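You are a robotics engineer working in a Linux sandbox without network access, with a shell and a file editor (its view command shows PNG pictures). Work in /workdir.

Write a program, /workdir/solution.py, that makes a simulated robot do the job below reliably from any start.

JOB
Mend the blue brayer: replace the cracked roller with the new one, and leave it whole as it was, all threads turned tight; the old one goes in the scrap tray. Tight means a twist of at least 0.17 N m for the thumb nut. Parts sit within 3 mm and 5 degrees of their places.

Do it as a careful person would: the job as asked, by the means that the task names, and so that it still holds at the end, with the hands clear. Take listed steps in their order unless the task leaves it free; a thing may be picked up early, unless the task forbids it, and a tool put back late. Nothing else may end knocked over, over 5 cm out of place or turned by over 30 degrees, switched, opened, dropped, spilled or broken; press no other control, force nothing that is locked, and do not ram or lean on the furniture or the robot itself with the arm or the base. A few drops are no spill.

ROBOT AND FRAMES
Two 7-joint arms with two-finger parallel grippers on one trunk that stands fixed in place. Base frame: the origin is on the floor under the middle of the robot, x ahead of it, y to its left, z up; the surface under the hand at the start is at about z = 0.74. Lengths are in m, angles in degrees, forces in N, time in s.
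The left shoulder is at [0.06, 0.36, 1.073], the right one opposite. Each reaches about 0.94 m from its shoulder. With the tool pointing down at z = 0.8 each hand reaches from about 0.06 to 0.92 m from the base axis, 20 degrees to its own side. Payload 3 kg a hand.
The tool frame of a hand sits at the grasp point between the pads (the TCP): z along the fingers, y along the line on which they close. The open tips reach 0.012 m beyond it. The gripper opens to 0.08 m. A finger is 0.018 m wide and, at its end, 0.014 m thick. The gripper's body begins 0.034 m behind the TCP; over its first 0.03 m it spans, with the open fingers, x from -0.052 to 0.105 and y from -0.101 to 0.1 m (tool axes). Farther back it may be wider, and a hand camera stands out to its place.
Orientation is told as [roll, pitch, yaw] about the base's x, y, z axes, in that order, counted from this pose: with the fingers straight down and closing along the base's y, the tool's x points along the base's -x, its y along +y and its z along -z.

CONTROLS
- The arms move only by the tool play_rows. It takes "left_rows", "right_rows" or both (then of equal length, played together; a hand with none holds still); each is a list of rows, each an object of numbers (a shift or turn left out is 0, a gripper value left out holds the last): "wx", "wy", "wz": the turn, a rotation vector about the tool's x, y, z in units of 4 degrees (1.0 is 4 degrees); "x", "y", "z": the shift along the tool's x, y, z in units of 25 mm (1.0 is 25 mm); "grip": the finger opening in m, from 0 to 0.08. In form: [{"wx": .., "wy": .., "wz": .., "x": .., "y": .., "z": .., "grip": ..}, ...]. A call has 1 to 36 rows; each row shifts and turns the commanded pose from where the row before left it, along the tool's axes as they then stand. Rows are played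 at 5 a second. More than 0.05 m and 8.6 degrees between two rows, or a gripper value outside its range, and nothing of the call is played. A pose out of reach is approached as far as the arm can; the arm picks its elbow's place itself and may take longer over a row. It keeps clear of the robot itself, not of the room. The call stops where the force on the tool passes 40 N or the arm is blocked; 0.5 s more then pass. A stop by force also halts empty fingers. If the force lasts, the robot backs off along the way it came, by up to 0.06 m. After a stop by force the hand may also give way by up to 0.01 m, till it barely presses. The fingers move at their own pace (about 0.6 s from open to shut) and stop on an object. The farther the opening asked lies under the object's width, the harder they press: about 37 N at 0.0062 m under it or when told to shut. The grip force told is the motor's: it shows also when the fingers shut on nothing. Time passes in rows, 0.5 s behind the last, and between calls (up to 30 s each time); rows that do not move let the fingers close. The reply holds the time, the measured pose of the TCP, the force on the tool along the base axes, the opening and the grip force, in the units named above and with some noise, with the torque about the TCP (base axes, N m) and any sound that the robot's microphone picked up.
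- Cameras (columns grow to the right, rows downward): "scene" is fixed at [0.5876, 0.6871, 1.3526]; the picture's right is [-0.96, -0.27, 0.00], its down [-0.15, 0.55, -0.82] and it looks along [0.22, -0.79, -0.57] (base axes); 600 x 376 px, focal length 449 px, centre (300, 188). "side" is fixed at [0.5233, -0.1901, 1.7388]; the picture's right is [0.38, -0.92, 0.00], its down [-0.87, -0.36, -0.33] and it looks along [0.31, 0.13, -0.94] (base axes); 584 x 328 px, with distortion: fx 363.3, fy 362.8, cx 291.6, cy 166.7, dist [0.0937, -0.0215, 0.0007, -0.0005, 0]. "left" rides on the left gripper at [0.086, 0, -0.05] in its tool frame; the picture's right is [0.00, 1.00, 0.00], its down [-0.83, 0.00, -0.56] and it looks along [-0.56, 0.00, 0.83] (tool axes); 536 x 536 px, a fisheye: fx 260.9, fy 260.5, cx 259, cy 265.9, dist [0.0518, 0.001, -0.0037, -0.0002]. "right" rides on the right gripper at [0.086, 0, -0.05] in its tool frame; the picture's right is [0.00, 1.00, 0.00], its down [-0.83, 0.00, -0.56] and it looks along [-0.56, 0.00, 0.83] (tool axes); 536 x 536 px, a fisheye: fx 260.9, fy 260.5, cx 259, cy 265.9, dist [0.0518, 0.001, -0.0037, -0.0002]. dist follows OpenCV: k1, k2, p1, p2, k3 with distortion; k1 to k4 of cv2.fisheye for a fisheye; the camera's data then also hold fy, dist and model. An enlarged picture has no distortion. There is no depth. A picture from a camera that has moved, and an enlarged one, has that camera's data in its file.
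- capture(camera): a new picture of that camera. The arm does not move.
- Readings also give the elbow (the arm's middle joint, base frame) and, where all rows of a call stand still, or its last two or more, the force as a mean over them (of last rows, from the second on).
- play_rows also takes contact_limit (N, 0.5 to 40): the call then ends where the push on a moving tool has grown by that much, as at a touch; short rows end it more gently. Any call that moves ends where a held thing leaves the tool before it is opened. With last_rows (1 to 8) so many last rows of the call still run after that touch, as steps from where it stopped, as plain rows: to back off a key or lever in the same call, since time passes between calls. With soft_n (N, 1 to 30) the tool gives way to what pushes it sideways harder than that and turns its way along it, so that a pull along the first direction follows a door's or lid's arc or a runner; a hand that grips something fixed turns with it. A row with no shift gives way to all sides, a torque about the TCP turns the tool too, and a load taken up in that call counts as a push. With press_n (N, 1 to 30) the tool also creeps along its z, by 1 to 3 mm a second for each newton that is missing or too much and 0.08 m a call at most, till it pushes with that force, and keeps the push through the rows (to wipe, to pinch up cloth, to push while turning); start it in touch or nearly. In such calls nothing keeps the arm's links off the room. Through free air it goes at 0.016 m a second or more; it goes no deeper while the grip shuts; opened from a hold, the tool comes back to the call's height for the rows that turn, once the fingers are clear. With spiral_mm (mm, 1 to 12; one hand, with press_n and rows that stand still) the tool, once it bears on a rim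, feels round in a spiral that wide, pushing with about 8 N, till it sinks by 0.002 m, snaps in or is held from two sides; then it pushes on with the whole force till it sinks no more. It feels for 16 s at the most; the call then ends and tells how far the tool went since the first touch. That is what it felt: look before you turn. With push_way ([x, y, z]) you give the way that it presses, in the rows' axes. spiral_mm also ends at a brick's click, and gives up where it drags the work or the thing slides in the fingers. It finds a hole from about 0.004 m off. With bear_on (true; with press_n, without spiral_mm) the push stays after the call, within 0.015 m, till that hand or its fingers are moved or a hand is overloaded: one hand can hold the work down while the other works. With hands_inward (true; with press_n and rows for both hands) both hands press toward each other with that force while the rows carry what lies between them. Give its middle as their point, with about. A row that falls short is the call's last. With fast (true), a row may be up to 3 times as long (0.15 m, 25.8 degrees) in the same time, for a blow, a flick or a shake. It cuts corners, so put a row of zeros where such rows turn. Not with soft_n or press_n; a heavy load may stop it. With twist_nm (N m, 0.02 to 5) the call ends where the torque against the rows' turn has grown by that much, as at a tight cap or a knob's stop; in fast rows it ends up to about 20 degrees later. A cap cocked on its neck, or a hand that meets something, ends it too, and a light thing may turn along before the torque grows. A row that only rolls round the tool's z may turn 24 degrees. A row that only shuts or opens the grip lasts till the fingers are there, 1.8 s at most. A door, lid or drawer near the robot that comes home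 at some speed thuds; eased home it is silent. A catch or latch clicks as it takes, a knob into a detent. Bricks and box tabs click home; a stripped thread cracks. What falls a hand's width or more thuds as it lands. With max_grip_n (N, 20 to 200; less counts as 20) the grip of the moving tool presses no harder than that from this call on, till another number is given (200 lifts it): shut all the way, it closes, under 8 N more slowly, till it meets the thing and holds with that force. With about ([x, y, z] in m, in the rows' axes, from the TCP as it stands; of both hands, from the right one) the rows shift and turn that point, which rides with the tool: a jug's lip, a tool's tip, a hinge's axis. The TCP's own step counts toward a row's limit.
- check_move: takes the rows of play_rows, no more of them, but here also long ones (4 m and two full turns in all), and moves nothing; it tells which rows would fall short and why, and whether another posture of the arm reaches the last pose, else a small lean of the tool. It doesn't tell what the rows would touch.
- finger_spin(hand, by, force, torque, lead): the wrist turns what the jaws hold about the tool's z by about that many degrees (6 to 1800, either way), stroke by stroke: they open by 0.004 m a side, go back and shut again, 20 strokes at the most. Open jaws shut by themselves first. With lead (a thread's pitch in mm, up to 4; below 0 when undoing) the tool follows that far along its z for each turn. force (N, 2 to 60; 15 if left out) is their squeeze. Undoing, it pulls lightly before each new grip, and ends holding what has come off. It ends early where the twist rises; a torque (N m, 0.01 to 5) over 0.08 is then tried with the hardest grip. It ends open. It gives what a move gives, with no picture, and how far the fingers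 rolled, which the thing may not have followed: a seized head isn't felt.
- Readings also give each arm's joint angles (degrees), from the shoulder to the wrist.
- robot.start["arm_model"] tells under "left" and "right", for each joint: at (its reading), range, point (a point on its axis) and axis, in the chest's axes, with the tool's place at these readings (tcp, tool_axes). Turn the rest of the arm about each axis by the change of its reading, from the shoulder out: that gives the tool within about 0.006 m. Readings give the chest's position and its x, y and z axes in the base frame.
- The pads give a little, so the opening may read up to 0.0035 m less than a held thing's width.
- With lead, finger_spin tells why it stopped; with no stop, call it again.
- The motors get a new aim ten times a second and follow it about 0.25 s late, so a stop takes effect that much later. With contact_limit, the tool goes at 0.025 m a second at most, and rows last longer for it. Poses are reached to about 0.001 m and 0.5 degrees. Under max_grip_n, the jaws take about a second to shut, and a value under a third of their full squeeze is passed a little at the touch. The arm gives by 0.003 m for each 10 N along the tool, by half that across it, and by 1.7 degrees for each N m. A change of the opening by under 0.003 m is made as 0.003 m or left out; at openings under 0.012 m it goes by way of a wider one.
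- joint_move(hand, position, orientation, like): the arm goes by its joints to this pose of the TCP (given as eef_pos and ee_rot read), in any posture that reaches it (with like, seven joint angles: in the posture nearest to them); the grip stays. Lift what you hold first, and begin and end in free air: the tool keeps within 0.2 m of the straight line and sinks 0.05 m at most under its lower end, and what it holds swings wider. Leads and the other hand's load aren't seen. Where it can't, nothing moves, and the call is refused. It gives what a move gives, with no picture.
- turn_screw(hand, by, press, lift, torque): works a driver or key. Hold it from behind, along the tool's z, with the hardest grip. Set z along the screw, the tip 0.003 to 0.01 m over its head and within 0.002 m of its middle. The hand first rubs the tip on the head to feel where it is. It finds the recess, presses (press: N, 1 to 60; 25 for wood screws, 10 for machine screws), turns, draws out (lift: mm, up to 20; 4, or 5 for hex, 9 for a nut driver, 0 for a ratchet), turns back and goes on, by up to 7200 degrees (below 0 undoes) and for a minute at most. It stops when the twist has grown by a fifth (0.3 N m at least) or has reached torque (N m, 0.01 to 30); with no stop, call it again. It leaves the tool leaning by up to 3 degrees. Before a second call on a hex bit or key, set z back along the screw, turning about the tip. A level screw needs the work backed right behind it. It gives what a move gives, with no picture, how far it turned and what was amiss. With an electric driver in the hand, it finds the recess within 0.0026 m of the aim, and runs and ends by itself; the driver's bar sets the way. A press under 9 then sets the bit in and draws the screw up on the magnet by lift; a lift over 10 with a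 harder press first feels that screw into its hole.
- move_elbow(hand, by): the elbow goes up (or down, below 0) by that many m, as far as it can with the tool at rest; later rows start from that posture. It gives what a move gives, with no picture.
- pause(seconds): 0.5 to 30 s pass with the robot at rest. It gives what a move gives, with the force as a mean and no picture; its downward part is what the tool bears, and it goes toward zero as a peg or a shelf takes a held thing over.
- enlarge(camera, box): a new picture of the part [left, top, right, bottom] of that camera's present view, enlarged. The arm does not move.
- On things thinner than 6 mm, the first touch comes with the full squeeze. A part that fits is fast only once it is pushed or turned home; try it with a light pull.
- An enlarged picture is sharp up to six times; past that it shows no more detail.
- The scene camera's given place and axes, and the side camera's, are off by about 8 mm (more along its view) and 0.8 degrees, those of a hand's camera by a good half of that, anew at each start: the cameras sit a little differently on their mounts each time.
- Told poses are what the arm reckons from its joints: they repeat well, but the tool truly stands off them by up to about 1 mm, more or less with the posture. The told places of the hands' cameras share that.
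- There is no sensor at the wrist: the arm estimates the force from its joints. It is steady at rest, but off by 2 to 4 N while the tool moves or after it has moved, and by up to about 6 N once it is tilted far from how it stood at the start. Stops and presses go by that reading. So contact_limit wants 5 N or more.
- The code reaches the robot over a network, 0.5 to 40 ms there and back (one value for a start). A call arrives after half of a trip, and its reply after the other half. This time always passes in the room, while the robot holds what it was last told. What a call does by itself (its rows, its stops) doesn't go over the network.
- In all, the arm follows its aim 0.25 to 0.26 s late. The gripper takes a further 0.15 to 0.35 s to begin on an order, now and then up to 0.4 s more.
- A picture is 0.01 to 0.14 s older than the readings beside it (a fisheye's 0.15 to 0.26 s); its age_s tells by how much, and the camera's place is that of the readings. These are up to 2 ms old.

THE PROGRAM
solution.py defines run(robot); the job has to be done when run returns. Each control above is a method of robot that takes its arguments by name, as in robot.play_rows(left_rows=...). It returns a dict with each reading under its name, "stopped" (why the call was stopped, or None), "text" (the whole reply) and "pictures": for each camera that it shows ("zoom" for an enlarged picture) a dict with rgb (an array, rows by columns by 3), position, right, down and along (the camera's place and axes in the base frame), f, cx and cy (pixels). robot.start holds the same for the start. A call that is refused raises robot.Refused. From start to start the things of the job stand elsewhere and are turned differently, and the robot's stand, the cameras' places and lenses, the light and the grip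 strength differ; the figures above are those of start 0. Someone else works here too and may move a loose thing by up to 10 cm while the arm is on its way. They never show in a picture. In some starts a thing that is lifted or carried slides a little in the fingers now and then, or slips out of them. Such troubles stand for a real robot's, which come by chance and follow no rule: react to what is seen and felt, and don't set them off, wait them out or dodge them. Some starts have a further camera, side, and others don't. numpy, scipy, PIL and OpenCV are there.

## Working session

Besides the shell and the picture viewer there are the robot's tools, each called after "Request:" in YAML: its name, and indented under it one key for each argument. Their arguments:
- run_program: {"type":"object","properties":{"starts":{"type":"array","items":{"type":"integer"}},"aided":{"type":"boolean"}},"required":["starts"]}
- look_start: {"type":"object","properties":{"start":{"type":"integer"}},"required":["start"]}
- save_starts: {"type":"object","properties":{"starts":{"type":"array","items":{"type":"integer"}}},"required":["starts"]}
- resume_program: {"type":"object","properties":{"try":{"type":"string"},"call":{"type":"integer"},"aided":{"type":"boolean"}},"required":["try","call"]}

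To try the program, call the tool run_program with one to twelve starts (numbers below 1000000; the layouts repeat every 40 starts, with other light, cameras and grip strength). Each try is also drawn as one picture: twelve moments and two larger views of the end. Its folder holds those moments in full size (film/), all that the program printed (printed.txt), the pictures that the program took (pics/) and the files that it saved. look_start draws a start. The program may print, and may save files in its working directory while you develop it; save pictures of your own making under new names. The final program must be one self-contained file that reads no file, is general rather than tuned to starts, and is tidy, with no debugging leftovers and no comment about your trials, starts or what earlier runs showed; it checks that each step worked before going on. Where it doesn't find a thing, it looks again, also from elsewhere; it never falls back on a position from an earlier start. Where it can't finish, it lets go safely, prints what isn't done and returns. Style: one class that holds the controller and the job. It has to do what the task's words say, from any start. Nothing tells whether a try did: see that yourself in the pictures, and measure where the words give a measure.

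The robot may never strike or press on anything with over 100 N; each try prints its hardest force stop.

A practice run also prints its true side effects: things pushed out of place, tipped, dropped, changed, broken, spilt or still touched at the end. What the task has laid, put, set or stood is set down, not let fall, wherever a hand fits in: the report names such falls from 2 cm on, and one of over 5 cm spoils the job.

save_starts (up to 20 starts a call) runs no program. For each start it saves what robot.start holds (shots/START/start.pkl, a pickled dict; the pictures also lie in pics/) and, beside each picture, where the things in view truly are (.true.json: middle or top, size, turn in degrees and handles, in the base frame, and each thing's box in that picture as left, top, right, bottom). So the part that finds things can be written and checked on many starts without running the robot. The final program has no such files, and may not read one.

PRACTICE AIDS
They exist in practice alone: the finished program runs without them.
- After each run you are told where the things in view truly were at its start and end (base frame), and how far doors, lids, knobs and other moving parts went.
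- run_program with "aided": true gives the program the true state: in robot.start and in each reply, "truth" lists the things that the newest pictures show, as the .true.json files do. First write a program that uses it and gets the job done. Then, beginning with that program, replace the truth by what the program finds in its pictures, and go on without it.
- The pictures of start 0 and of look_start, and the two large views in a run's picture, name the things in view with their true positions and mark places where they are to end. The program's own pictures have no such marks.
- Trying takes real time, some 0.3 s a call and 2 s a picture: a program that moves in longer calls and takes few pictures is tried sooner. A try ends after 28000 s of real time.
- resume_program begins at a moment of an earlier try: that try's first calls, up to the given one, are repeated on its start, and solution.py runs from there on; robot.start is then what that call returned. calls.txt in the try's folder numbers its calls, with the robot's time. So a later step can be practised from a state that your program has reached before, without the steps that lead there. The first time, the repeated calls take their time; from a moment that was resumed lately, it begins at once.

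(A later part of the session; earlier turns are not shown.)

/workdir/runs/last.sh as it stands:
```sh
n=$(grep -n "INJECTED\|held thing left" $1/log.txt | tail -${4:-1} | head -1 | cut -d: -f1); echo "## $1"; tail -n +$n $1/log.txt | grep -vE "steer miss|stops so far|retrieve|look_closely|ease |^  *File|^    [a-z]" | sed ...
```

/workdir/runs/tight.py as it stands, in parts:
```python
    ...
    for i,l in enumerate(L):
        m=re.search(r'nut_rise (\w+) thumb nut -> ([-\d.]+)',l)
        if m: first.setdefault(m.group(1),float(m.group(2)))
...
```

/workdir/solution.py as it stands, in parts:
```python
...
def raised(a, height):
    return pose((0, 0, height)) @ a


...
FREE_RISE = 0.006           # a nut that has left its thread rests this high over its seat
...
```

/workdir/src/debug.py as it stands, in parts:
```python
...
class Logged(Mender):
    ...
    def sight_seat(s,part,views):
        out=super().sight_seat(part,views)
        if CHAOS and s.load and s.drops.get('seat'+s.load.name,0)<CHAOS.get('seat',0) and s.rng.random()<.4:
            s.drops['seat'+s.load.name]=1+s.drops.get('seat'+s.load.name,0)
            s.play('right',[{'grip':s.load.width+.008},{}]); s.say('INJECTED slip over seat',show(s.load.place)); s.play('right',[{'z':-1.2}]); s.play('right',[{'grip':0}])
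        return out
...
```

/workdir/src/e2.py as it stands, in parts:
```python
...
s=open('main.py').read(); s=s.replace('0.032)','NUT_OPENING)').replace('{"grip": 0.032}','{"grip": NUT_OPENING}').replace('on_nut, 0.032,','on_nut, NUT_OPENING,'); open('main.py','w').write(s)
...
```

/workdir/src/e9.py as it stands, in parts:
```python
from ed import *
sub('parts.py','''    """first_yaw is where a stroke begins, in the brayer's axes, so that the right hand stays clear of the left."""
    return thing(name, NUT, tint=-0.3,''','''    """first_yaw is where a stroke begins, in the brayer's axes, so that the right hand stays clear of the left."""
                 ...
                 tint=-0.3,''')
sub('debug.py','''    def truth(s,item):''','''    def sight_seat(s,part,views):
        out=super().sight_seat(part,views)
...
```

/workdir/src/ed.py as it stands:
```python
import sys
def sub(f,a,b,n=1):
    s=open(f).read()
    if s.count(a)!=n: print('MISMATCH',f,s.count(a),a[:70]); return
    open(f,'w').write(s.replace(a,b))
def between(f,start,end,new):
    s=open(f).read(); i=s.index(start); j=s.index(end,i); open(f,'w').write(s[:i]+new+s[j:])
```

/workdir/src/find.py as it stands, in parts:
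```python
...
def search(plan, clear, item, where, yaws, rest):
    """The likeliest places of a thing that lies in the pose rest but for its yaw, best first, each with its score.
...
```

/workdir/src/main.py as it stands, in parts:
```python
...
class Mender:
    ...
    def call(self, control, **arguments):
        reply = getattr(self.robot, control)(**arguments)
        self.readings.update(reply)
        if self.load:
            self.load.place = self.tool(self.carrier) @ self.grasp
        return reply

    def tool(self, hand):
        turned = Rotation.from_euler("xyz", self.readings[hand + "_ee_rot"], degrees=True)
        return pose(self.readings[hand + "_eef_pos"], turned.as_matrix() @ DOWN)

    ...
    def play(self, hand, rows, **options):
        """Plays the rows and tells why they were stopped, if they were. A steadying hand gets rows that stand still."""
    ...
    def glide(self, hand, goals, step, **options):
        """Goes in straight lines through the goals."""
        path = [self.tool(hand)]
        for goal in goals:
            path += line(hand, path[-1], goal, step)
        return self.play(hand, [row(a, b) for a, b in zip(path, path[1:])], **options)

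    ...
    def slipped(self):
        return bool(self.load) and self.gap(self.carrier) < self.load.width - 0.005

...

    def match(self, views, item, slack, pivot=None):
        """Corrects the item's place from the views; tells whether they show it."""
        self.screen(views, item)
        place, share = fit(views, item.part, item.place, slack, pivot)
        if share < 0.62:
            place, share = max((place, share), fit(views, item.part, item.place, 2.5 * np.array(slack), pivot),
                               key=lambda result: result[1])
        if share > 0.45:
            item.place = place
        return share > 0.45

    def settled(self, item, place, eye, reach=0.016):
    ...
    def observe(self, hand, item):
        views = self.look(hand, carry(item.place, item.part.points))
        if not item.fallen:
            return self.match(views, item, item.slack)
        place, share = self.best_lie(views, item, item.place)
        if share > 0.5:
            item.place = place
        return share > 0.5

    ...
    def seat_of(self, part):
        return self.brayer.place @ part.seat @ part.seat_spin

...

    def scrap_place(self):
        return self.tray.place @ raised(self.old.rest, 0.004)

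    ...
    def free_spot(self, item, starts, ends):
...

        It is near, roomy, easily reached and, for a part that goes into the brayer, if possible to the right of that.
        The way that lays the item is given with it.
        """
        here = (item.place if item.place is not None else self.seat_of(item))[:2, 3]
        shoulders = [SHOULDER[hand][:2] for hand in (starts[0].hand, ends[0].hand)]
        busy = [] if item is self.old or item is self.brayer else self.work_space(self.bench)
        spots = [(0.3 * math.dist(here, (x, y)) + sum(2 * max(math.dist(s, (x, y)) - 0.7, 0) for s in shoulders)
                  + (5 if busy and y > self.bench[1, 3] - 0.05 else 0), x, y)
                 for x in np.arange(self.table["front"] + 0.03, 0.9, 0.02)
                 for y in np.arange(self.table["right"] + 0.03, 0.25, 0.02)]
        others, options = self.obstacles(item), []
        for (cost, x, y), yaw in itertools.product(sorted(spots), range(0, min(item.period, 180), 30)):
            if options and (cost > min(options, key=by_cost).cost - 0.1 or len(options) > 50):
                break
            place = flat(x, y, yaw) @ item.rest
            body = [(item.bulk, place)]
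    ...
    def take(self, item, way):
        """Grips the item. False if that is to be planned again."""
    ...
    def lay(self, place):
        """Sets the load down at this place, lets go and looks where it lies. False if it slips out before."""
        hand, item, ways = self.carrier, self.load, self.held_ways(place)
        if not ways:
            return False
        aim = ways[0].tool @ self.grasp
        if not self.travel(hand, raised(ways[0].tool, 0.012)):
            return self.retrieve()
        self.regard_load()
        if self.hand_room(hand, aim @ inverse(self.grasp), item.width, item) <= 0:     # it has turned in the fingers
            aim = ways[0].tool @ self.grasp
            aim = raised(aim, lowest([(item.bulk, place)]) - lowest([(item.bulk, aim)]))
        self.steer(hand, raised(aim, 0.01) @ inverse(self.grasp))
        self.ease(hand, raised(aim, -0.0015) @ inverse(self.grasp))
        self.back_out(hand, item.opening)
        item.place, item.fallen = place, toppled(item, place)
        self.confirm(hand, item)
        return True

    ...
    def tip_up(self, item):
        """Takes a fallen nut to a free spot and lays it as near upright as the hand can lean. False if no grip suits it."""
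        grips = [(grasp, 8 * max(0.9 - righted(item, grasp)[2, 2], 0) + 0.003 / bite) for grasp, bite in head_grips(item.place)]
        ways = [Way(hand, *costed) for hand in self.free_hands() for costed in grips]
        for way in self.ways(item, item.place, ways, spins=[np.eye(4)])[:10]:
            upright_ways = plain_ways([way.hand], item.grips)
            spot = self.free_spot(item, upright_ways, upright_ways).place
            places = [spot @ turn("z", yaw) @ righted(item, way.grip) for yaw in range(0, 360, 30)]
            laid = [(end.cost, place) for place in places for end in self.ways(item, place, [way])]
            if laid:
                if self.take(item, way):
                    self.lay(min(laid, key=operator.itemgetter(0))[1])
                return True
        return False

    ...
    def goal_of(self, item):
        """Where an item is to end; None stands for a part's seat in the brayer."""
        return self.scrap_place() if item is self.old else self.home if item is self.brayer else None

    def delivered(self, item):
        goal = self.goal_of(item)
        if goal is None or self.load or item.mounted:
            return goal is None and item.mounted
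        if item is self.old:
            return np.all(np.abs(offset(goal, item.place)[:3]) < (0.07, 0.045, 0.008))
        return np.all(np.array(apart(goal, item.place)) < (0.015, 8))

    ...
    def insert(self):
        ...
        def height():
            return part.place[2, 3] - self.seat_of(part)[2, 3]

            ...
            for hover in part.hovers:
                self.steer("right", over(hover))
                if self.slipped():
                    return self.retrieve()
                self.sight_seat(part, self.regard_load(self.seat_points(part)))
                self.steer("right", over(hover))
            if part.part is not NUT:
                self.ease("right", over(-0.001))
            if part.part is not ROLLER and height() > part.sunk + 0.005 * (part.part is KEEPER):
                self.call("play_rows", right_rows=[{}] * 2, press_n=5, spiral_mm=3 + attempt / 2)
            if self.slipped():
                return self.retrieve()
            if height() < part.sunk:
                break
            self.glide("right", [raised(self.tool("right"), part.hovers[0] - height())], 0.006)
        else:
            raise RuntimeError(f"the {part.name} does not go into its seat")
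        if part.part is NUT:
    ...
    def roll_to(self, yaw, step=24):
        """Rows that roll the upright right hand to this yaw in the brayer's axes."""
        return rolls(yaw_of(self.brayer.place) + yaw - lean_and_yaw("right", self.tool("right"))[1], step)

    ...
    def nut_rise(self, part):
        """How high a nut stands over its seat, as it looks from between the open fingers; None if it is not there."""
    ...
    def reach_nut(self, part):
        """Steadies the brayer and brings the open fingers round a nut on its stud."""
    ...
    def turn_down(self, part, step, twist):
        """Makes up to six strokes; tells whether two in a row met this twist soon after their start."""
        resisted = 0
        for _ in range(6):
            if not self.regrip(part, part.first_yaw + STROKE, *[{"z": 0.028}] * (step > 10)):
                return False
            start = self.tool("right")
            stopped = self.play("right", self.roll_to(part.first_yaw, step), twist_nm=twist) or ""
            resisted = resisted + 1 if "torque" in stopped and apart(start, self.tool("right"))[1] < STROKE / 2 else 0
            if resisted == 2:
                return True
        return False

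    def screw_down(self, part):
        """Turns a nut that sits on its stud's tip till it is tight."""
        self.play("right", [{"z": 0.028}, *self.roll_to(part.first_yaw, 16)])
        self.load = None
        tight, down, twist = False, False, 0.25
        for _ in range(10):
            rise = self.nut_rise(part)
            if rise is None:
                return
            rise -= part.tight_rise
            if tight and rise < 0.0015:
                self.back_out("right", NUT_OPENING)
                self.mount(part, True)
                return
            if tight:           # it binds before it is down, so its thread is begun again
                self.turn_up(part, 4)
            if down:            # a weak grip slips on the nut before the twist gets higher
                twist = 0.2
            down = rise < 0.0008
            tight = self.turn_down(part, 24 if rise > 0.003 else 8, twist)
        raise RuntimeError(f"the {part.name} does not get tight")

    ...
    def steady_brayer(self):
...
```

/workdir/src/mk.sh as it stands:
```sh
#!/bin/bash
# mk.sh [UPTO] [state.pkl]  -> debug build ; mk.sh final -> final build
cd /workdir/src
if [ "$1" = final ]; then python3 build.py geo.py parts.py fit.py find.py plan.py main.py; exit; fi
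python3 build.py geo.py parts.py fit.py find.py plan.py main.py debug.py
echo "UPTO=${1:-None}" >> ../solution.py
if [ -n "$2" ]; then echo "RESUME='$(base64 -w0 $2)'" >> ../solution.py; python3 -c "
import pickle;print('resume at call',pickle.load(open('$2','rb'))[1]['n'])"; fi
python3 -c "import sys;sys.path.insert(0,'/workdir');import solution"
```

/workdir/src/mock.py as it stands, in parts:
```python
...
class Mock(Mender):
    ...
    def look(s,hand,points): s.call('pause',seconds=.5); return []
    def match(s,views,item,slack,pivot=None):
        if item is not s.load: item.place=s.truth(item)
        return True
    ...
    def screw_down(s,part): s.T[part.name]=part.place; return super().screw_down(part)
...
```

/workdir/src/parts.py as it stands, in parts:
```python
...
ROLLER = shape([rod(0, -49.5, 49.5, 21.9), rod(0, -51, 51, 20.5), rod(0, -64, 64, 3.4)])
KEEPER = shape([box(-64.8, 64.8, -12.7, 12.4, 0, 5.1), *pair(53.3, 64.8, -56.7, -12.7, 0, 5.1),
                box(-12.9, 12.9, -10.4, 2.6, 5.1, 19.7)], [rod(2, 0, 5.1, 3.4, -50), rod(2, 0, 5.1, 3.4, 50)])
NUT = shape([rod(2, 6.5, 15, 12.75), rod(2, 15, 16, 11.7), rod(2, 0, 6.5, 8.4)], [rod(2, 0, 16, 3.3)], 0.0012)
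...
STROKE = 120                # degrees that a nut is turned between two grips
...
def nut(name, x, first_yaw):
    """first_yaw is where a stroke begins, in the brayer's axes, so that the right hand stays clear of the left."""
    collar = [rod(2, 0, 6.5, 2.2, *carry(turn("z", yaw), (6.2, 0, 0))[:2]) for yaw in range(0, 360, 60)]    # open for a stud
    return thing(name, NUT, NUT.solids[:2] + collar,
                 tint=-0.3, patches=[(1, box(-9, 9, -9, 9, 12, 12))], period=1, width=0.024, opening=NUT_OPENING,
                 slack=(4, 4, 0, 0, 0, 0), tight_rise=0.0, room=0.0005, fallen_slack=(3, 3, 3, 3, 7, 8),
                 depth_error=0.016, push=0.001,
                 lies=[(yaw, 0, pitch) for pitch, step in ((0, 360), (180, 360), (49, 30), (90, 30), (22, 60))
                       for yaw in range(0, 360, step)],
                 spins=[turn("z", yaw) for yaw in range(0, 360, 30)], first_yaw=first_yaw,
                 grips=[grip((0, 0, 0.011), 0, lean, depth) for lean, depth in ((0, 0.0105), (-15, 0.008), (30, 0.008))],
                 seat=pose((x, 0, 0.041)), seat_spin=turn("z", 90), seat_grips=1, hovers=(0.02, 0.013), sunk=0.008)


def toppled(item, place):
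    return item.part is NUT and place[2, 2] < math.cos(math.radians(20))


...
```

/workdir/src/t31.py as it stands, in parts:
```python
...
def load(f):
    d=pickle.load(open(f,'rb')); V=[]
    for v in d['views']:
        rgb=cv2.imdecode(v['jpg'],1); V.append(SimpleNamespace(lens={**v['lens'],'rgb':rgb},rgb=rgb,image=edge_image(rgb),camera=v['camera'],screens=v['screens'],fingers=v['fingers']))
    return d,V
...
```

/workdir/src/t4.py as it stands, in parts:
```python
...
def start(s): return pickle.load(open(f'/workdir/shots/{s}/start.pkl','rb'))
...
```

```bash
cd /workdir/runs; for r in 032_start237 034_start300 028_start139; do echo "## $r"; awk '/screw_down far/{p=1} p' $r/log.txt | grep -E "twist_nm|turn_down|nut_rise|match far|STEP|FAILED|turn_up" | sed -E "s/\(right hand\).*F \[/F[/; s/ thumb nut//; s/share.*err/err/; s/  */ /g" | cut -c1-130 | head -42; done
```

```text
## 032_start237
 480 815.8 match far 1 True err[-0.5 0.6 0.3] yaw 89.9/-21.0 tilt 0
 480 815.8 nut_rise far -> 0.0063 gaps 0.0275 0.0323 F [-1.1, -1.4, 0.9]
 492 847.9 ! {'twist_nm': 0.25} stopped in row 4 F[0.0, -0.4, 2.0] [0.8, 1.0, 0.4] T [0.22, -0.02, -0.04]
 492 847.9 turn_down far 24 -> False gaps 0.0275 0.0237 F [0.0, -0.4, 2.0]
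 495 850.6 match far 1 True err[-0.3 0.8 0.6] yaw 89.8/44.0 tilt 0
 495 850.6 nut_rise far -> 0.0046 gaps 0.0275 0.0317 F [0.5, 0.4, 1.7]
 501 866.4 ! {'twist_nm': 0.25} stopped in row 3 F[-0.4, -1.0, 1.2] [1.5, 2.1, 3.1] T [0.07, -0.1, 0.17]
 503 870.5 ! {'twist_nm': 0.25} stopped in row 3 F[-0.6, -2.0, 1.8] [2.2, 0.7, 2.0] T [0.1, -0.07, -0.13]
 503 870.5 turn_down far 24 -> True gaps 0.0275 0.024 F [-0.6, -2.0, 1.8]
 506 873.7 match far 1 True err[-0.2 0.2 0.7] yaw 89.8/88.0 tilt 0
 506 873.7 nut_rise far -> 0.0037 gaps 0.0275 0.032 F [-0.2, -2.0, 0.3]
 514 903.6 ! {'twist_nm': 0.25} stopped in row 9 F[0.2, -1.3, 0.7] [2.5, 0.6, 0.6] T [0.21, 0.01, 0.21]
 516 912.1 ! {'twist_nm': 0.25} stopped in row 15 F[1.1, -2.3, 1.3] [3.1, 1.3, -0.1] T [0.37, 0.03, 0.04]
 520 926.8 ! {'twist_nm': 0.25} stopped in row 6 F[1.5, 0.7, 1.7] [3.0, 2.4, -0.4] T [0.03, 0.18, 0.22]
 522 934.2 turn_down far 8 -> False gaps 0.0275 0.024 F [-0.9, 0.4, 1.9]
 525 937.2 match far 1 True err[ 0.4 -0.1 0.4] yaw 89.8/-8.0 tilt 0
 525 937.2 nut_rise far -> 0.0034 gaps 0.0275 0.032 F [0.4, -0.2, 2.0]
 529 948.2 ! {'twist_nm': 0.25} stopped in row 3 F[-0.6, -0.1, 2.7] [0.0, 1.5, 0.4] T [0.17, -0.04, 0.13]
 531 953.3 ! {'twist_nm': 0.25} stopped in row 9 F[-1.9, -0.4, 2.7] [-0.7, 2.4, 0.3] T [0.04, -0.16, 0.2]
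 531 953.3 turn_down far 8 -> True gaps 0.0275 0.0234 F [-1.9, -0.4, 2.7]
 534 956.2 match far 1 True err[-0.5 0.4 0.9] yaw 89.7/164.0 tilt 0
 534 956.2 nut_rise far -> 0.0029 gaps 0.0275 0.0314 F [0.9, -1.7, 0.1]
 550 1016.5 turn_down far 8 -> False gaps 0.0275 0.0234 F [1.1, 0.0, 0.6]
 553 1019.5 match far 1 True err[-0. -0.4 0.7] yaw 89.7/-80.0 tilt 0
 553 1019.5 nut_rise far -> 0.0027 gaps 0.0275 0.0314 F [1.0, 0.6, 0.8]
 559 1039.9 ! {'twist_nm': 0.25} stopped in row 4 F[-1.3, 1.5, 3.6] [2.9, 1.1, 3.6] T [0.04, 0.0, 0.02]
 563 1050.4 ! {'twist_nm': 0.25} stopped in row 3 F[-0.4, -3.4, 2.3] [3.4, 1.1, 1.6] T [0.22, 0.0, 0.01]
 565 1057.0 turn_down far 8 -> False gaps 0.0275 0.0237 F [-1.0, -1.1, 1.0]
 568 1060.0 match far 1 True err[-0.2 -0.4 0.9] yaw 89.6/123.0 tilt 0
 568 1060.0 nut_rise far -> 0.0009 gaps 0.0275 0.0317 F [1.4, -1.0, 1.7]
 570 1066.7 ! {'twist_nm': 0.25} stopped in row 15 F[1.8, 0.5, 1.1] [2.2, 1.9, 2.0] T [0.28, 0.03, -0.11]
 572 1071.2 ! {'twist_nm': 0.25} stopped in row 2 F[0.2, -1.2, 2.6] [2.5, 1.9, 1.4] T [-0.12, 0.16, 0.03]
 574 1074.5 ! {'twist_nm': 0.25} stopped in row 2 F[-0.9, -1.0, 1.1] [4.0, 2.0, 1.5] T [0.39, -0.05, 0.1]
 574 1074.5 turn_down far 8 -> True gaps 0.0275 0.0234 F [-0.9, -1.0, 1.1]
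 577 1077.7 match far 1 True err[-0.2 -0.4 0.5] yaw 89.3/14.0 tilt 0
 577 1077.7 nut_rise far -> 0.0005 gaps 0.0275 0.0323 F [-0.8, -0.6, 3.0]
 578 1079.2 =========== STEP 11 cpu 37 [-4.3, 47.7, 25.1, 106.2, -10.3, 26.1, -68.9] [15.7, 50.5, 17.7, 77.7, -16.9, 54.1, -52.4]
 581 1085.4 =========== STEP 12 cpu 37 [-7.5, 41.9, 27.5, 109.0, -8.8, 29.3, -70.0] [-9.6, 12.5, -2.4, 121.1, 0.4, 46.5, -12.1]
## 034_start300
 913 1503.1 match far 1 True err[0. 0.4 0.1] yaw 96.4/-80.0 tilt 0
 913 1503.1 nut_rise far -> 0.0061 gaps 0.0277 0.0317 F [2.0, 0.1, -0.2]
 923 1530.0 ! {'twist_nm': 0.25} stopped in row 3 F[1.6, -0.1, 0.2] [-1.1, 0.9, 5.3] T [0.1, 0.27, 0.12]
 925 1533.8 ! {'twist_nm': 0.25} stopped in row 2 F[2.8, -0.3, 1.1] [-0.5, 0.6, 4.6] T [0.1, 0.29, -0.12]
 925 1533.8 turn_down far 24 -> True gaps 0.0277 0.0239 F [2.8, -0.3, 1.1]
 928 1537.1 match far 1 True err[0.3 0.4 0.8] yaw 96.4/117.0 tilt 0
 928 1537.1 nut_rise far -> 0.0048 gaps 0.0276 0.0319 F [-0.4, -0.7, -0.3]
 948 1590.6 turn_down far 24 -> False gaps 0.0276 0.0239 F [-2.3, -1.6, 0.0]
 951 1593.3 match far 1 True err[0.6 0.3 0. ] yaw 96.5/-124.0 tilt 0
 951 1593.3 nut_rise far -> 0.0040 gaps 0.0276 0.0319 F [-0.6, -0.3, -0.1]
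 953 1598.0 ! {'twist_nm': 0.25} stopped in row 3 F[0.5, 0.1, 1.1] [-0.8, -0.3, 5.2] T [-0.06, 0.05, 0.14]
 963 1625.7 turn_down far 24 -> False gaps 0.0276 0.0239 F [-4.2, 1.4, 1.1]
 966 1628.8 match far 1 True err[ 0.6 -0.1 0.4] yaw 96.7/-53.0 tilt 0
 966 1628.8 nut_rise far -> 0.0024 gaps 0.0276 0.0319 F [0.6, 0.2, -1.0]
 978 1675.5 ! {'twist_nm': 0.25} stopped in row 16 F[-1.5, 0.4, -0.1] [-2.5, -0.7, 5.6] T [-0.03, -0.23, -0.01]
 978 1675.5 turn_down far 8 -> False gaps 0.0276 0.0239 F [-1.5, 0.4, -0.1]
 981 1678.2 match far 1 True err[0.7 0.4 0.4] yaw 96.9/-45.0 tilt 0
 981 1678.2 nut_rise far -> 0.0004 gaps 0.0276 0.0319 F [-0.1, -1.0, 0.3]
 983 1682.5 ! {'twist_nm': 0.25} stopped in row 3 F[1.5, -0.5, 0.1] [-1.7, -0.8, 4.1] T [0.23, 0.16, -0.13]
 985 1685.9 ! {'twist_nm': 0.25} stopped in row 3 F[-0.8, -1.0, -0.3] [-1.1, -1.3, 3.4] T [-0.02, -0.14, -0.18]
 985 1685.9 turn_down far 8 -> True gaps 0.0276 0.0236 F [-0.8, -1.0, -0.3]
 988 1689.0 match far 1 True err[0.5 0.2 0.4] yaw 96.8/-55.0 tilt 0
 988 1689.0 nut_rise far -> 0.0004 gaps 0.0276 0.0315 F [0.6, -0.3, -0.9]
 989 1690.5 =========== STEP 11 cpu 181 [-3.7, 53.3, 27.6, 97.6, -6.8, 25.5, -65.1] [13.4, 59.1, 19.2, 62.0, -18.6, 61.7, -64.8]
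 992 1696.8 =========== STEP 12 cpu 181 [-7.1, 47.3, 29.7, 101.6, -5.7, 28.1, -65.7] [-11.7, 12.5, -0.3, 121.3, 0.2, 46.0, -12.1]
## 028_start139
 444 757.9 match far 1 True err[ 0.3 -0.3 -0.1] yaw 109.7/-2.0 tilt 0
 444 757.9 nut_rise far -> 0.0059 gaps 0.0237 0.0323 F [-0.5, 1.5, -0.4]
 456 789.7 turn_down far 24 -> False gaps 0.0234 0.0237 F [0.2, 0.2, 3.4]
 459 792.6 match far 1 True err[-0.2 -0.5 0. ] yaw 109.5/-2.0 tilt 0
 459 792.6 nut_rise far -> 0.0040 gaps 0.0234 0.0317 F [0.6, 0.0, 0.4]
 461 796.8 ! {'twist_nm': 0.25} stopped in row 3 F[1.4, 1.0, 3.0] [0.7, -0.7, 3.1] T [-0.03, 0.08, -0.05]
 463 801.5 ! {'twist_nm': 0.25} stopped in row 5 (left hand): the held thing left the tool; the commanded pose is now the measured
 463 801.5 turn_down far 24 -> True gaps 0.0 0.0237 F [-0.8, -0.3, 3.2]
 466 804.2 match far 1 True err[ 0.6 -0.5 0.8] yaw 109.8/-124.0 tilt 0
 466 804.2 nut_rise far -> 0.0038 gaps 0.0 0.0317 F [-1.6, 0.3, 0.8]
 478 837.3 turn_down far 24 -> False gaps 0.0 0.0237 F [3.6, -2.1, 1.1]
 481 840.9 match far 1 True err[ 0.7 -0.8 -0.3] yaw 110.0/-123.0 tilt 0
 481 840.9 nut_rise far -> 0.0017 gaps 0.0 0.0317 F [-1.2, 1.5, 0.6]
 491 879.4 ! {'twist_nm': 0.25} stopped in row 14 F[-0.5, 1.6, 1.3] [-1.1, 1.0, 1.1] T [0.01, -0.07, -0.23]
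 493 886.2 ! {'twist_nm': 0.25} stopped in row 15 F[0.7, 2.7, 1.7] [0.2, 0.6, -0.1] T [-0.19, 0.17, 0.09]
 493 886.2 turn_down far 8 -> True gaps 0.0 0.0237 F [0.7, 2.7, 1.7]
 496 888.9 match far 1 True err[-0.4 1.2 -0.7] yaw 110.0/-59.0 tilt 0
 496 888.9 nut_rise far -> -0.0007 gaps 0.0 0.0317 F [1.1, 1.3, 0.7]
 497 890.5 =========== STEP 11 cpu 34
 500 897.2 =========== STEP 12 cpu 34
```

```bash
cd /workdir/runs; bash last.sh 036_start376 1,16p 170; bash last.sh 036_start361 1,12p 170; bash last.sh 036_start363 1,22p 170
```

```text
## 036_start376
 604 983.0 INJECTED slip over seat [607.7 60.9 800.2][-0.2 -0.4 94.5]
 614 992.8 find near
 623 1005.5 lie near 1 share 0.54 (([618., 41., 795.]), 'tilt 41') err[-3. -0.7 3.9] yaw 146.5/60.0 tilt 136
 623 1005.5 spot left near False - cpu 4.4 []
 628 1015.0 lie near 1 share 0.60 (([621., 41., 792.]), 'tilt 43') err[ 0. -1.3 1. ] yaw 90.2/60.0 tilt 136
 630 1019.9 match brayer 1 True share [0.72] step [ 0.5 -0.3 0. -0. -0. 0.2] err[ 0.1 -1. -0. ] yaw 4.7/5.0 tilt 0
 630 1019.9 spot left near True [621.3 35.3 786.1][-1.5 42.6 90.2] err[ 0. -1.3 1. ] yaw 90.2/60.0 tilt 136 cpu 4.2 [0.72]
 630 1019.9 insert -> False
 630 1019.9 choose_bench -> [656. 60. 740.][0. 0. 5.] gaps 0.0799 0.032 F [-0.2, 0.1, -1.4]
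 630 1019.9 set_aside near [Way(right,)]
 630 1019.9 tip_up near
 630 1019.9 take near Way(right,[621. 42.7 802. ][180. -15. -90.])
 634 1040.3 lie near 1 share 0.52 (([616., 31., 802.]), 'tilt 87') err[ -4.8 -10.7 11.5] yaw -161.4/60.0 tilt 136
 636 1046.5 match brayer 1 True share [0.69] step [-0.5 0.6 -0. 0. -0. -0.2] err[-0.3 -0.5 -0. ] yaw 4.5/5.0 tilt 0
 636 1046.5 take -> False
 636 1046.5 tip_up -> True
## 036_start361
 421 645.1 INJECTED slip over seat [580. 83. 793.2][ 0.3 0.1 100.3]
 427 667.8 ! {'press_n': 5, 'spiral_mm': 3.0} None ['the right tool went since the first touch: [0.0012, -0.0007, 0.0]'] F [1.8, 0.7, 4.9] [-0.7, 0.0, -1.1] T [-0.24, 0.0
 429 670.6 find near
 438 684.9 lie near 1 share 0.42 (([591., 63., 796.]), 'tilt 8') err[-4.9 -3.1 6. ] yaw -3.4/21.0 tilt 134
 438 684.9 spot left near False - cpu 5.0 []
 443 694.7 lie near 1 share 0.49 (([593., 67., 792.]), 'tilt 16') err[-2.9 0.8 2.1] yaw -8.4/21.0 tilt 134
 445 700.7 lie near 1 share 0.23 (([596., 194., 789.]), 'tilt 56') err[ -0.2 128.3 -1.4] yaw 18.4/21.0 tilt 134
 447 705.9 lie near 1 share 0.00 None 
 447 705.9 spot left near False - cpu 10.3 []
 453 715.2 lie near 1 share 0.55 (([595., 38., 805.]), 'tilt 98') err[ -1.3 -28.4 15.2] yaw 19.7/21.0 tilt 134
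 455 719.7 lie near 1 share 0.00 (([597., 106., 748.]), 'tilt 0') err[ 0.5 40.1 -42. ] yaw 0.0/21.0 tilt 134
 455 719.7 spot right near False - cpu 4.5 []
## 036_start363
 642 1046.8 INJECTED slip over seat [657.7 -40.3 800.3][ 0.2 0.4 95.8]
 652 1056.1 find near
 657 1067.1 joint_move left [-32.3, 14.0, 20.7, 120.4, -6.4, 47.1, -7.7]
 658 1068.5 -> None [-11.1, 12.7, -1.0, 121.0, 0.3, 46.2, -12.4] [0.6197, 0.4801, 0.9499]
 661 1073.5 spot right near False - cpu 0.2 []
 664 1077.7 spot right near False - cpu 0.2 []
 669 1082.7 lie near 1 share 0.58 (([710., 207., 753.]), 'tilt 89') err[ 2.4 -1.5 -0.2] yaw 149.7/-123.0 tilt 90
 671 1086.2 match scrap tray 1 True share [0.6, 0.6] step [ 0.2 -2.5 0. 0. 0. -0.6] err[ 1.9 -1.3 -0. ] yaw 2.5/-87.0 tilt 0
 671 1086.2 spot right near True [717.2 203.3 752.6][ 1.6 88.7 149.7] err[ 2.4 -1.5 -0.2] yaw 149.7/-123.0 tilt 90 cpu 2.9 [0.6, 0.6]
 671 1086.2 insert -> False
 671 1086.2 choose_bench -> [705.5 -38.2 740. ][ 0. -0. 5.1] gaps 0.0505 0.08 F [0.6, -0.6, 0.8]
 671 1086.2 set_aside near [Way(right,)]
 671 1086.2 tip_up near
 671 1086.2 tip_up -> False
 671 1086.2 make_room near
 675 1092.9 lie near 1 share 0.65 (([710., 209., 753.]), 'tilt 91') err[ 2. 0. -0.4] yaw -35.4/-123.0 tilt 90
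 675 1092.9 tip_up near
 675 1092.9 tip_up -> False
 675 1092.9 make_room near
 678 1100.0 lie near 1 share 0.72 (([710., 210., 753.]), 'tilt 90') err[1.7 0.6 0.1] yaw -40.7/-123.0 tilt 90
 678 1100.0 tip_up near
 678 1100.0 tip_up -> False
```

```bash
cd /workdir/runs; bash last.sh 036_start394 1,30p 170; bash last.sh 036_start374 1,40p 200
```

```text
## 036_start394
 647 1083.8 INJECTED slip over seat [575.1 -3.8 799.9][ 0. -0.3 98.6]
 655 1091.9 find near
 665 1109.2 lie near 1 share 0.39 (([581., -27., 798.]), 'tilt 5') err[-6.7 -5.8 7.6] yaw 3.8/2.0 tilt 135
 667 1114.6 lie near 1 share 0.00 None 
 667 1114.6 spot right near False - cpu 5.5 []
 672 1122.3 lie near 1 share 0.42 (([593., -22., 797.]), 'tilt 6') err[ 4.9 -1.1 6.5] yaw 1.2/2.0 tilt 135
 674 1127.1 lie near 1 share 0.24 (([571., -25., 747.]), 'tilt 5') err[-17. -4.3 -43.2] yaw 0.0/2.0 tilt 135
 674 1127.1 spot right near False - cpu 4.8 []
 679 1136.2 lie near 1 share 0.00 (([583., 3., 748.]), 'tilt 0') err[ -4.6 23.9 -42. ] yaw 0.0/2.0 tilt 135
 681 1137.9 lie near 1 share 0.38 (([589., -21., 791.]), 'tilt 54') err[ 0.7 -0.3 1.5] yaw 99.7/2.0 tilt 135
 681 1137.9 spot right near False - cpu 5.1 []
 687 1149.9 lie near 1 share 0.61 (([587., -22., 791.]), 'tilt 41') err[-0.7 -0.6 1.1] yaw 89.8/2.0 tilt 135
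 689 1154.8 match brayer 1 True share [0.68] step [ 0.5 0.5 -0. -0. -0. -0.2] err[-0.2 -0.9 -0. ] yaw 8.5/9.0 tilt 0
 689 1154.8 spot left near True [587.3 -26.9 785. ][ 0. 40.9 89.8] err[-0.7 -0.6 1.1] yaw 89.8/2.0 tilt 135 cpu 4.3 [0.68]
 689 1154.8 insert -> False
 689 1154.8 choose_bench -> [625. 0. 740.][ 0. 0. 10.] gaps 0.0495 0.0795 F [1.0, 1.2, 0.8]
 689 1154.8 set_aside near [Way(right,)]
 689 1154.8 tip_up near
 689 1154.8 take near Way(left,[587.4 -19.7 802. ][180. 24. 90.])
 693 1176.1 lie near 1 share 0.50 (([589., -20., 791.]), 'tilt 49') err[0.7 0.6 1. ] yaw 93.4/2.0 tilt 135
 696 1182.2 match brayer 2 True share [0.49, 0.48] step [ 1.2 -1.3 0. -0. -0. 0. ] err[ 1.2 -2. -0. ] yaw 8.5/9.0 tilt 0
 696 1182.2 take -> False
 696 1182.2 tip_up -> True
 696 1182.2 tip_up near
 696 1182.2 take near Way(left,[588.5 -18.2 801.2][180. 24. 90.])
 698 1187.6 lie near 1 share 0.52 (([589., -21., 790.]), 'tilt 49') err[ 0.7 -0.3 0.4] yaw 93.7/2.0 tilt 135
 701 1194.0 match brayer 2 True share [0.49, 0.48] step [-0.4 -0.1 0. -0. -0. 0. ] err[ 0.8 -2.2 -0. ] yaw 8.5/9.0 tilt 0
 704 1199.9 close_on left [588.5 -19.1 800.6][-180. 23.9 90.3] -> True gaps 0.024 0.0795 F [0.0, 2.2, 0.6]
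 704 1199.9 take -> True
 704 1199.9 lay [ 595. -110. 742.5][-3.7 1.2 2.2]
## 036_start374
 934 1565.0 INJECTED slip over seat [670.1 -71.8 801.7][ 0.1 0.1 85. ]
 944 1575.0 find far
 954 1592.6 lie far 1 share 0.70 (([669., -70., 792.]), 'tilt 1') err[-1.3 1.7 -2.5] yaw -0.5/-15.0 tilt 0
 956 1598.4 lie far 1 share 0.41 (([657., -43., 753.]), 'tilt 89') err[-12.8 28.6 -42.1] yaw 116.1/-15.0 tilt 0
 958 1601.7 match brayer 1 True share [0.58, 0.58] step [ 0. -0.2 -0. 0. 0. -0.1] err[ 1.1 0.3 -0. ] yaw -4.8/-5.0 tilt 0
 958 1601.7 spot right far True [668.7 -70.3 784.5][ 0.2 0.7 -0.5] err[-1.3 1.7 -2.5] yaw -0.5/-15.0 tilt 0 cpu 7.6 [0.58, 0.58]
 958 1601.7 insert -> False
 958 1601.7 choose_bench -> [605. 30. 740.][0. 0. 5.] gaps 0.0503 0.08 F [-0.9, 1.4, 2.5]
 958 1601.7 set_aside far [Way(right,)]
 958 1601.7 take far Way(right,[668.9 -70.4 806. ][ 179.5 -0.4 -150.5])
 962 1616.3 lie far 1 share 0.73 (([671., -71., 793.]), 'tilt 1') err[ 1.4 1. -2.2] yaw -2.6/-15.0 tilt 0
 965 1622.2 match brayer 2 True share [0.6, 0.6] step [-0.1 -0.2 0. -0. -0. 0.3] err[ 0.7 0.1 -0. ] yaw -4.6/-5.0 tilt 0
 968 1628.0 close_on right [671.3 -70.9 806.3][-179.5 0.2 -152.6] -> True gaps 0.0503 0.0238 F [-2.4, 2.3, 3.0]
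 968 1628.0 take -> True
 968 1628.0 lay [ 715. -126. 740.][0. 0. 0.]
 970 1632.1 ! {} stopped in row 4 (right hand): the force on the tool passed its limit at 52 N (the readings are from after the stop); the commanded pose is now the measured one ['stopped in row 4 (ri
 972 1634.6 ! {} stopped in row 5 (right hand): the force on the tool passed its limit at 40 N (the readings are from after the stop); the commanded pose is now the measured one ['stopped in row 5 (ri
 973 1635.5 FAILED
Traceback (most recent call last):
RuntimeError: the right hand is held up on its way
 974 1637.6 ! {'contact_limit': 9} stopped in row 8 (right hand): the force on the tool changed by as much as was asked; the commanded pose now lies on the row's line, as far along as the tool got ["s
 975 1638.7 ! {'contact_limit': 9} stopped in row 3 (right hand): the force on the tool changed by as much as was asked; the commanded pose now lies on the row's line, as far along as the tool got ["s
```

```bash
cd /workdir/src; cat > e10.py <<'EOF'
from ed import *
sub('main.py','''        """Goes in straight lines through the goals."""
        path = [self.tool(hand)]
''','''        """Goes in straight lines through the goals, unless the load has slipped out."""
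        if self.slipped():
            return "slipped"
        path = [self.tool(hand)]
''')
sub('main.py','''            if part.part is not ROLLER and height() > part.sunk + 0.005 * (part.part is KEEPER):
''','''            if part.part is not ROLLER and not self.slipped() and height() > part.sunk + 0.005 * (part.part is KEEPER):
''')
sub('parts.py','(49, 30), (90, 30), (22, 60))','(49, 30), (90, 30), (22, 60), (135, 30))')
sub('main.py','''(5 if busy and y > self.bench[1, 3] - 0.05 else 0)''','''(5 if busy and ends[0].hand == "right" and y > self.bench[1, 3] - 0.05 else 0)''')
sub('main.py','''"""Makes up to six strokes; tells whether two in a row met this twist soon after their start."""
        resisted = 0
        for _ in range(6):
''','''"""Makes some six strokes; tells whether three in a row met this twist soon after their start."""
        resisted = 0
        for stroke in itertools.count():
            if resisted == 3 or stroke >= 6 and not resisted:
                return resisted == 3
''')
sub('main.py','''< STROKE / 2 else 0
            if resisted == 2:
                return True
        return False
''','''< 45 else 0
''')
sub('main.py','''        for _ in range(10):
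            rise = self.nut_rise(part)''','''        for _ in range(12):
            rise = self.nut_rise(part)''')
sub('main.py','if tight and rise < 0.0015:','if tight and rise < 0.001:')
EOF
python3 e10.py; grep -n -A16 "def turn_down" main.py; cd ../runs; bash last.sh 036_start394 31,75p 140 | grep -E "lie|lay|close_on|tip_up ->"
```

```text
942:    def turn_down(self, part, step, twist):
943-        """Makes some six strokes; tells whether three in a row met this twist soon after their start."""
944-        resisted = 0
945-        for stroke in itertools.count():
946-            if resisted == 3 or stroke >= 6 and not resisted:
947-                return resisted == 3
948-            if not self.regrip(part, part.first_yaw + STROKE, *[{"z": 0.028}] * (step > 10)):
949-                return False
950-            start = self.tool("right")
951-            stopped = self.play("right", self.roll_to(part.first_yaw, step), twist_nm=twist) or ""
952-            resisted = resisted + 1 if "torque" in stopped and apart(start, self.tool("right"))[1] < 45 else 0
953-
954-    def screw_down(self, part):
955-        """Turns a nut that sits on its stud's tip till it is tight."""
956-        self.play("right", [{"z": 0.028}, *self.roll_to(part.first_yaw, 16)])
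957-        self.load = None
958-        tight, down, twist = False, False, 0.25
 727 1231.1 lay -> True
 727 1231.1 tip_up -> True
```

```bash
cd /workdir/runs; awk '$1>=704' 036_start394/log.txt | grep -E " lie | lay |close_on|tip_up ->|make_room|match near|find " | sed 's/ thumb nut//; s/array//; s/  */ /g' | cut -c1-135 | head -50; grep -h "twist_nm': 0.2}" 0[23]*/log.txt | wc -l
```

```text
 704 1199.9 close_on left [588.5 -19.1 800.6][-180. 23.9 90.3] -> True gaps 0.024 0.0795 F [0.0, 2.2, 0.6]
 704 1199.9 lay [ 595. -110. 742.5][-3.7 1.2 2.2]
 707 1204.7 match near 1 True share [0.48, 0.47] step [-0.2 -0.3 -3.9 -0.3 -0.2 -0.1] err[-0.1 -0.7 -4.6] yaw 62.3/-35.0 tilt 176
 715 1212.2 match near 1 False share [0.38, 0.37] step [-0. 0. 0. 0. -0. 0.] 
 715 1212.2 find near
 721 1222.7 match near 1 False share [0.33, 0.35] step [ 0. 0. 0. 0. 0. -0.] 
 727 1231.1 match near 1 True share [0.48, 0.5] step [-0. -2.7 -0. -0. -0. 0. ] 
 727 1231.1 lay -> True
 727 1231.1 tip_up -> True
 732 1242.8 match near 1 False share [0.36, 0.36] step [0. 0. 0. 0. 0. 0.] 
 732 1242.8 find near
 737 1248.6 match near 1 False share [0.32, 0.33] step [0. 0. 0. 0. 0. 0.] 
 743 1257.1 match near 1 True share [0.49, 0.52] step [ 0. -2.5 -0. -0. 0. 0. ] 
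 747 1267.0 match near 1 False share [0.38, 0.39] step [0. 0. 0. 0. 0. 0.] 
 747 1267.0 find near
 752 1273.5 match near 1 False share [0.33, 0.34] step [0. 0. 0. 0. 0. 0.] 
 758 1281.8 match near 1 True share [0.5, 0.5] step [-0.2 -2.7 -0. -0. -0. 0. ] 
 762 1292.1 match near 1 False share [0.37, 0.34] step [ 0. 0. 0. 0. 0. -0.] 
 762 1292.1 find near
 767 1298.6 match near 1 False share [0.33, 0.3] step [ 0. 0. 0. 0. 0. -0.] 
 773 1307.1 match near 1 True share [0.51, 0.53] step [-0.2 -2.7 -0. -0. -0. 0. ] 
 777 1317.1 match near 1 False share [0.37, 0.38] step [ 0. 0. 0. 0. 0. -0.] 
 777 1317.1 find near
 782 1322.9 match near 1 False share [0.34, 0.34] step [ 0. 0. 0. 0. 0. -0.] 
 784 1324.2 match near 1 False share [0.17, 0.17] step [0. 0. 0. 0. 0. 0.] 
 790 1332.4 match near 1 True share [0.49, 0.53] step [ 0. -2.5 -0. -0. 0. 0. ] 
 794 1342.0 match near 1 False share [0.38, 0.36] step [ 0. 0. 0. 0. 0. -0.] 
 794 1342.0 find near
 799 1347.6 match near 1 False share [0.33, 0.36] step [0. 0. 0. 0. 0. 0.] 
 805 1356.4 match near 1 True share [0.52, 0.52] step [-0.2 -3. -0. -0. 0. 0. ] 
 809 1366.2 match near 1 False share [0.36, 0.34] step [0. 0. 0. 0. 0. 0.] 
 809 1366.2 find near
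 814 1371.7 match near 1 False share [0.36, 0.36] step [0. 0. 0. 0. 0. 0.] 
 820 1379.7 match near 1 True share [0.51, 0.52] step [-0.1 -2.9 -0. -0. 0. 0. ] 
 824 1389.8 match near 1 False share [0.37, 0.37] step [0. 0. 0. 0. 0. 0.] 
 824 1389.8 find near
 829 1395.4 match near 1 False share [0.33, 0.32] step [ 0. 0. 0. 0. 0. -0.] 
 835 1403.7 match near 1 True share [0.48, 0.5] step [ 0. -2.5 -0. -0. -0. 0. ] 
 839 1413.0 match near 1 False share [0.36, 0.35] step [0. 0. 0. 0. 0. 0.] 
 839 1413.0 find near
 844 1418.6 match near 1 False share [0.33, 0.34] step [0. 0. 0. 0. 0. 0.] 
 851 1428.7 match near 1 True share [0.5, 0.51] step [-0.1 -2.5 -0. -0. -0. 0. ] 
 855 1438.2 match near 1 False share [0.39, 0.38] step [0. 0. 0. 0. 0. 0.] 
 855 1438.2 find near
 860 1443.7 match near 1 False share [0.32, 0.33] step [ 0. 0. 0. 0. 0. -0.] 
 866 1451.7 match near 1 True share [0.51, 0.53] step [-0.2 -2.5 -0. -0. -0. 0. ] 
 870 1460.9 match near 1 False share [0.38, 0.34] step [0. 0. 0. 0. 0. 0.] 
 870 1460.9 find near
 875 1466.6 match near 1 False share [0.33, 0.34] step [0. 0. 0. 0. 0. 0.] 
 877 1467.8 match near 1 False share [0.12, 0.17] step [ 0. 0. 0. 0. 0. -0.] 
0
```

```bash
cd /workdir/runs; python3 - <<'EOF'
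import glob,re,collections
import numpy as np
D=collections.defaultdict(list)
for f in sorted(glob.glob('0[23]*/log.txt')):
    if f<'028': continue
    for l in open(f):
        m=re.search(r'match (?:near |far )?(.*?) (\d) (True|False) share \[(.*?)\] step \[(.*?)\] err\[(.*?)\] yaw \S+ tilt (\d+)',l)
        if m:
            sh=max(map(float,m.group(4).split(','))); st=[float(a) for a in m.group(5).split()]; e=np.linalg.norm([float(a) for a in m.group(6).split()])
            name=m.group(1)
            kind='flat' if name=='thumb nut' and abs(st[2])+abs(st[3])+abs(st[4])==0 else 'other'
            ok=e<3.5 and (name!='thumb nut' or int(m.group(7))<15 or kind=='other')
            D[name,kind,ok].append(sh)
for k,v in sorted(D.items()): print(k,len(v),np.percentile(v,[0,1,5,50,95,100]).round(2))
EOF
```

```text
('brayer', 'other', np.False_) 71 [0.02 0.02 0.16 0.69 0.74 0.76]
('brayer', 'other', True) 2083 [0.46 0.51 0.59 0.69 0.76 0.84]
('cracked roller', 'other', np.False_) 180 [0.12 0.18 0.19 0.26 0.5  0.64]
('cracked roller', 'other', True) 182 [0.65 0.65 0.66 0.74 0.81 0.84]
('keeper plate', 'other', np.False_) 7 [0.03 0.04 0.08 0.42 0.56 0.57]
('keeper plate', 'other', True) 301 [0.61 0.65 0.69 0.77 0.83 0.86]
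('new roller', 'other', np.False_) 8 [0.1  0.11 0.14 0.47 0.57 0.62]
('new roller', 'other', True) 551 [0.57 0.63 0.68 0.77 0.83 0.86]
('roller cradle', 'other', np.False_) 7 [0.25 0.25 0.26 0.31 0.58 0.69]
('roller cradle', 'other', True) 166 [0.44 0.47 0.51 0.63 0.73 0.83]
('scrap tray', 'other', np.False_) 1 [0.53 0.53 0.53 0.53 0.53 0.53]
('scrap tray', 'other', True) 124 [0.42 0.47 0.51 0.62 0.73 0.77]
('thumb nut', 'flat', np.False_) 18 [0.03 0.03 0.03 0.21 0.75 0.77]
('thumb nut', 'flat', True) 308 [0.53 0.6  0.66 0.71 0.76 0.8 ]
('thumb nut', 'other', np.False_) 7 [0.47 0.47 0.47 0.5  0.57 0.59]
('thumb nut', 'other', True) 1030 [0.57 0.62 0.65 0.7  0.75 0.8 ]
```

```bash
cd /workdir/src; cat > e11.py <<'EOF'
from ed import *
sub('main.py','def match(self, views, item, slack, pivot=None):','def match(self, views, item, slack, pivot=None, needed=0.45):')
sub('main.py','''        if share > 0.45:
            item.place = place
        return share > 0.45
''','''        if share > needed:
            item.place = place
        return share > needed
''')
sub('main.py','return self.match(views, item, item.slack)','return self.match(views, item, item.slack, needed=0.55 if item.part is NUT else 0.45)')
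sub('main.py','item.place, item.fallen = place, toppled(item, place)','item.place = place')
sub('main.py','''                if self.take(item, way):
                    self.lay(min(laid''','''                if self.take(item, way):
                    item.fallen = True
                    self.lay(min(laid''')
sub('debug.py','''    def match(s,views,item,slack,pivot=None):
        before=item.place; FITS.clear(); ok=super().match(views,item,slack,pivot)''','''    def match(s,views,item,slack,pivot=None,**k):
        before=item.place; FITS.clear(); ok=super().match(views,item,slack,pivot,**k)''')
EOF
python3 e11.py; grep -n "def match" mock.py; export OMP_NUM_THREADS=1 OPENBLAS_NUM_THREADS=1; (python3 t34.py 376/v0[6-9] 361/v0[5-9] > o0.txt 2>&1 & python3 t34.py 394/v0[6-9] 374/v1 > o1.txt 2>&1; wait); cat o0.txt o1.txt
```

```text
62:    def match(s,views,item,slack,pivot=None):
376/v071 [([767, 174, 762], 22)] => ([767, 173, 763], 1) [765 174 762]z0.70 [765 171 762]z0.72 [765 171 762]z0.00 [767 171 762]z0.00
376/v096 [([661, 23, 770], 23)] => ([662, 22, 770], 0) [660  23 762]z0.80 [663  22 770]z0.80 [654  20 783]z0.81 [660  26 762]z0.81
361/v071 [([596, 66, 790], 134)] => ([596, 66, 791], 132) [591  62 804]z0.80
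361/v073 [([596, 66, 790], 134)] => ([596, 66, 792], 132) [591  63 799]z0.84 [601 194 792]z0.28 [626 211 752]z0.00
361/v075 [([596, 66, 790], 134)] => ([598, 65, 791], 136) [600  52 804]z0.60 [596 105 752]z0.00
361/v077 [([596, 66, 790], 134)] => ([598, 66, 791], 129) [599  67 798]z0.67
394/v071 [([711, 249, 766], 0)] => ([712, 248, 766], 0) [712 246 765]z0.70 [702 252 779]z0.70 [712 250 765]z0.70 [702 250 779]z0.70
394/v083 [([631, -37, 770], 23)] => ([631, -37, 770], 0) [630 -36 762]z0.76 [632 -36 773]z0.76 [628 -43 790]z0.75 [616 -45 780]z0.70
394/v095 [([672, -113, 750], 0)] => ([670, -113, 748], 1) [ 670 -106  745]z0.00 [ 672 -111  767]z0.00 [ 669 -110  759]z0.74 [ 669 -106  760]z0.74
374/v123 [([609, 0, 786], 0)] => ([611, 0, 786], 1) [609   7 780]z0.85 [616  16 767]z0.85 [602  37 780]z0.46
374/v131 [([558, 18, 795], 0)] => ([560, 18, 793], 1) [560  19 801]z0.76 [590  27 752]z0.49
374/v161 [([670, -72, 795], 0)] => ([669, -70, 792], 1) [669 -71 802]z0.65 [658 -43 752]z0.46
```

```bash
cd /workdir/src; cat > e12.py <<'EOF'
from ed import *
sub('main.py','''    def scrap_place(self):''','''    def on_stud(self, item):
        return (item.part is NUT and item is not self.load and not toppled(item, item.place)
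                and np.all(np.abs(item.place - self.seat_of(item))[:3, 3] < (0.004, 0.004, 0.009)))

    def scrap_place(self):''')
sub('main.py','''            goal = self.goal_of(item)
            if goal is None:
                self.steady_brayer()
''','''            if self.on_stud(item):
                self.reach_nut(item)
                self.screw_down(item)
                continue
            goal = self.goal_of(item)
            if goal is None:
                self.steady_brayer()
''')
sub('main.py','''        self.play("right", [{"z": 0.028}, *self.roll_to(part.first_yaw, 16)])
        self.load = None
''','''        if self.load:
            self.play("right", [{"z": 0.028}, *self.roll_to(part.first_yaw, 16)])
        self.load, part.place = None, raised(self.seat_of(part), FREE_RISE)
''')
sub('debug.py',"s.rng.random()<.4:","s.rng.random()<(.5 if s.load.part is NUT else .15):")
EOF
python3 e12.py; sed -i 's/def match(s,views,item,slack,pivot=None):/def match(s,views,item,slack,pivot=None,**k):/' mock.py; export OMP_NUM_THREADS=1 OPENBLAS_NUM_THREADS=1; python3 mock.py 0 11 | cut -c1-300; for f in geo parts fit find plan main; do cp $f.py old/${f}_037.py; done; ./mk.sh None; echo "CHAOS={'nut':1,'plate':1,'roller':1,'seat':1}" >> ../solution.py
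```

```text
== 0 B(0.78,-0.12,-17) N(0.94,-0.28,-37) front 0.62 The brayer is mended and the cracked roller lies in the scrap tray.
    DRAG[-0.04  0.   45.  ] r:new(0.73,-0.47,0) r:bra(0.72,-0.13,-5) r:nea(0.69,-0.33,0) r:far(0.69,-0.39,-59) r:kee(0.73,-0.51,0) r:cra(0.67,0.05,89) l:cra(0.81,0.20,2) r:bra(0.78,-0.12,-17) | t 866 calls 394 cpu [0.1, 15.0, 8.6, 1.7, 0.0] {}
== 11 B(0.69,-0.11,40) N(0.84,0.09,-111) front 0.52 The brayer is mended and the cracked roller lies in the scrap tray.
    ROLL[-0.03  0.01  0.  ] l:new(0.57,-0.20,-89) r:bra(0.70,-0.12,0) r:nea(0.59,-0.32,-30) r:far(0.73,-0.42,0) r:kee(0.63,-0.46,0) r:cra(0.59,-0.02,89) l:cra(0.71,0.25,3) r:bra(0.69,-0.11,41) | t 869 calls 391 cpu [0.1, 13.2, 6.7, 1.5, 0.1] {}
```

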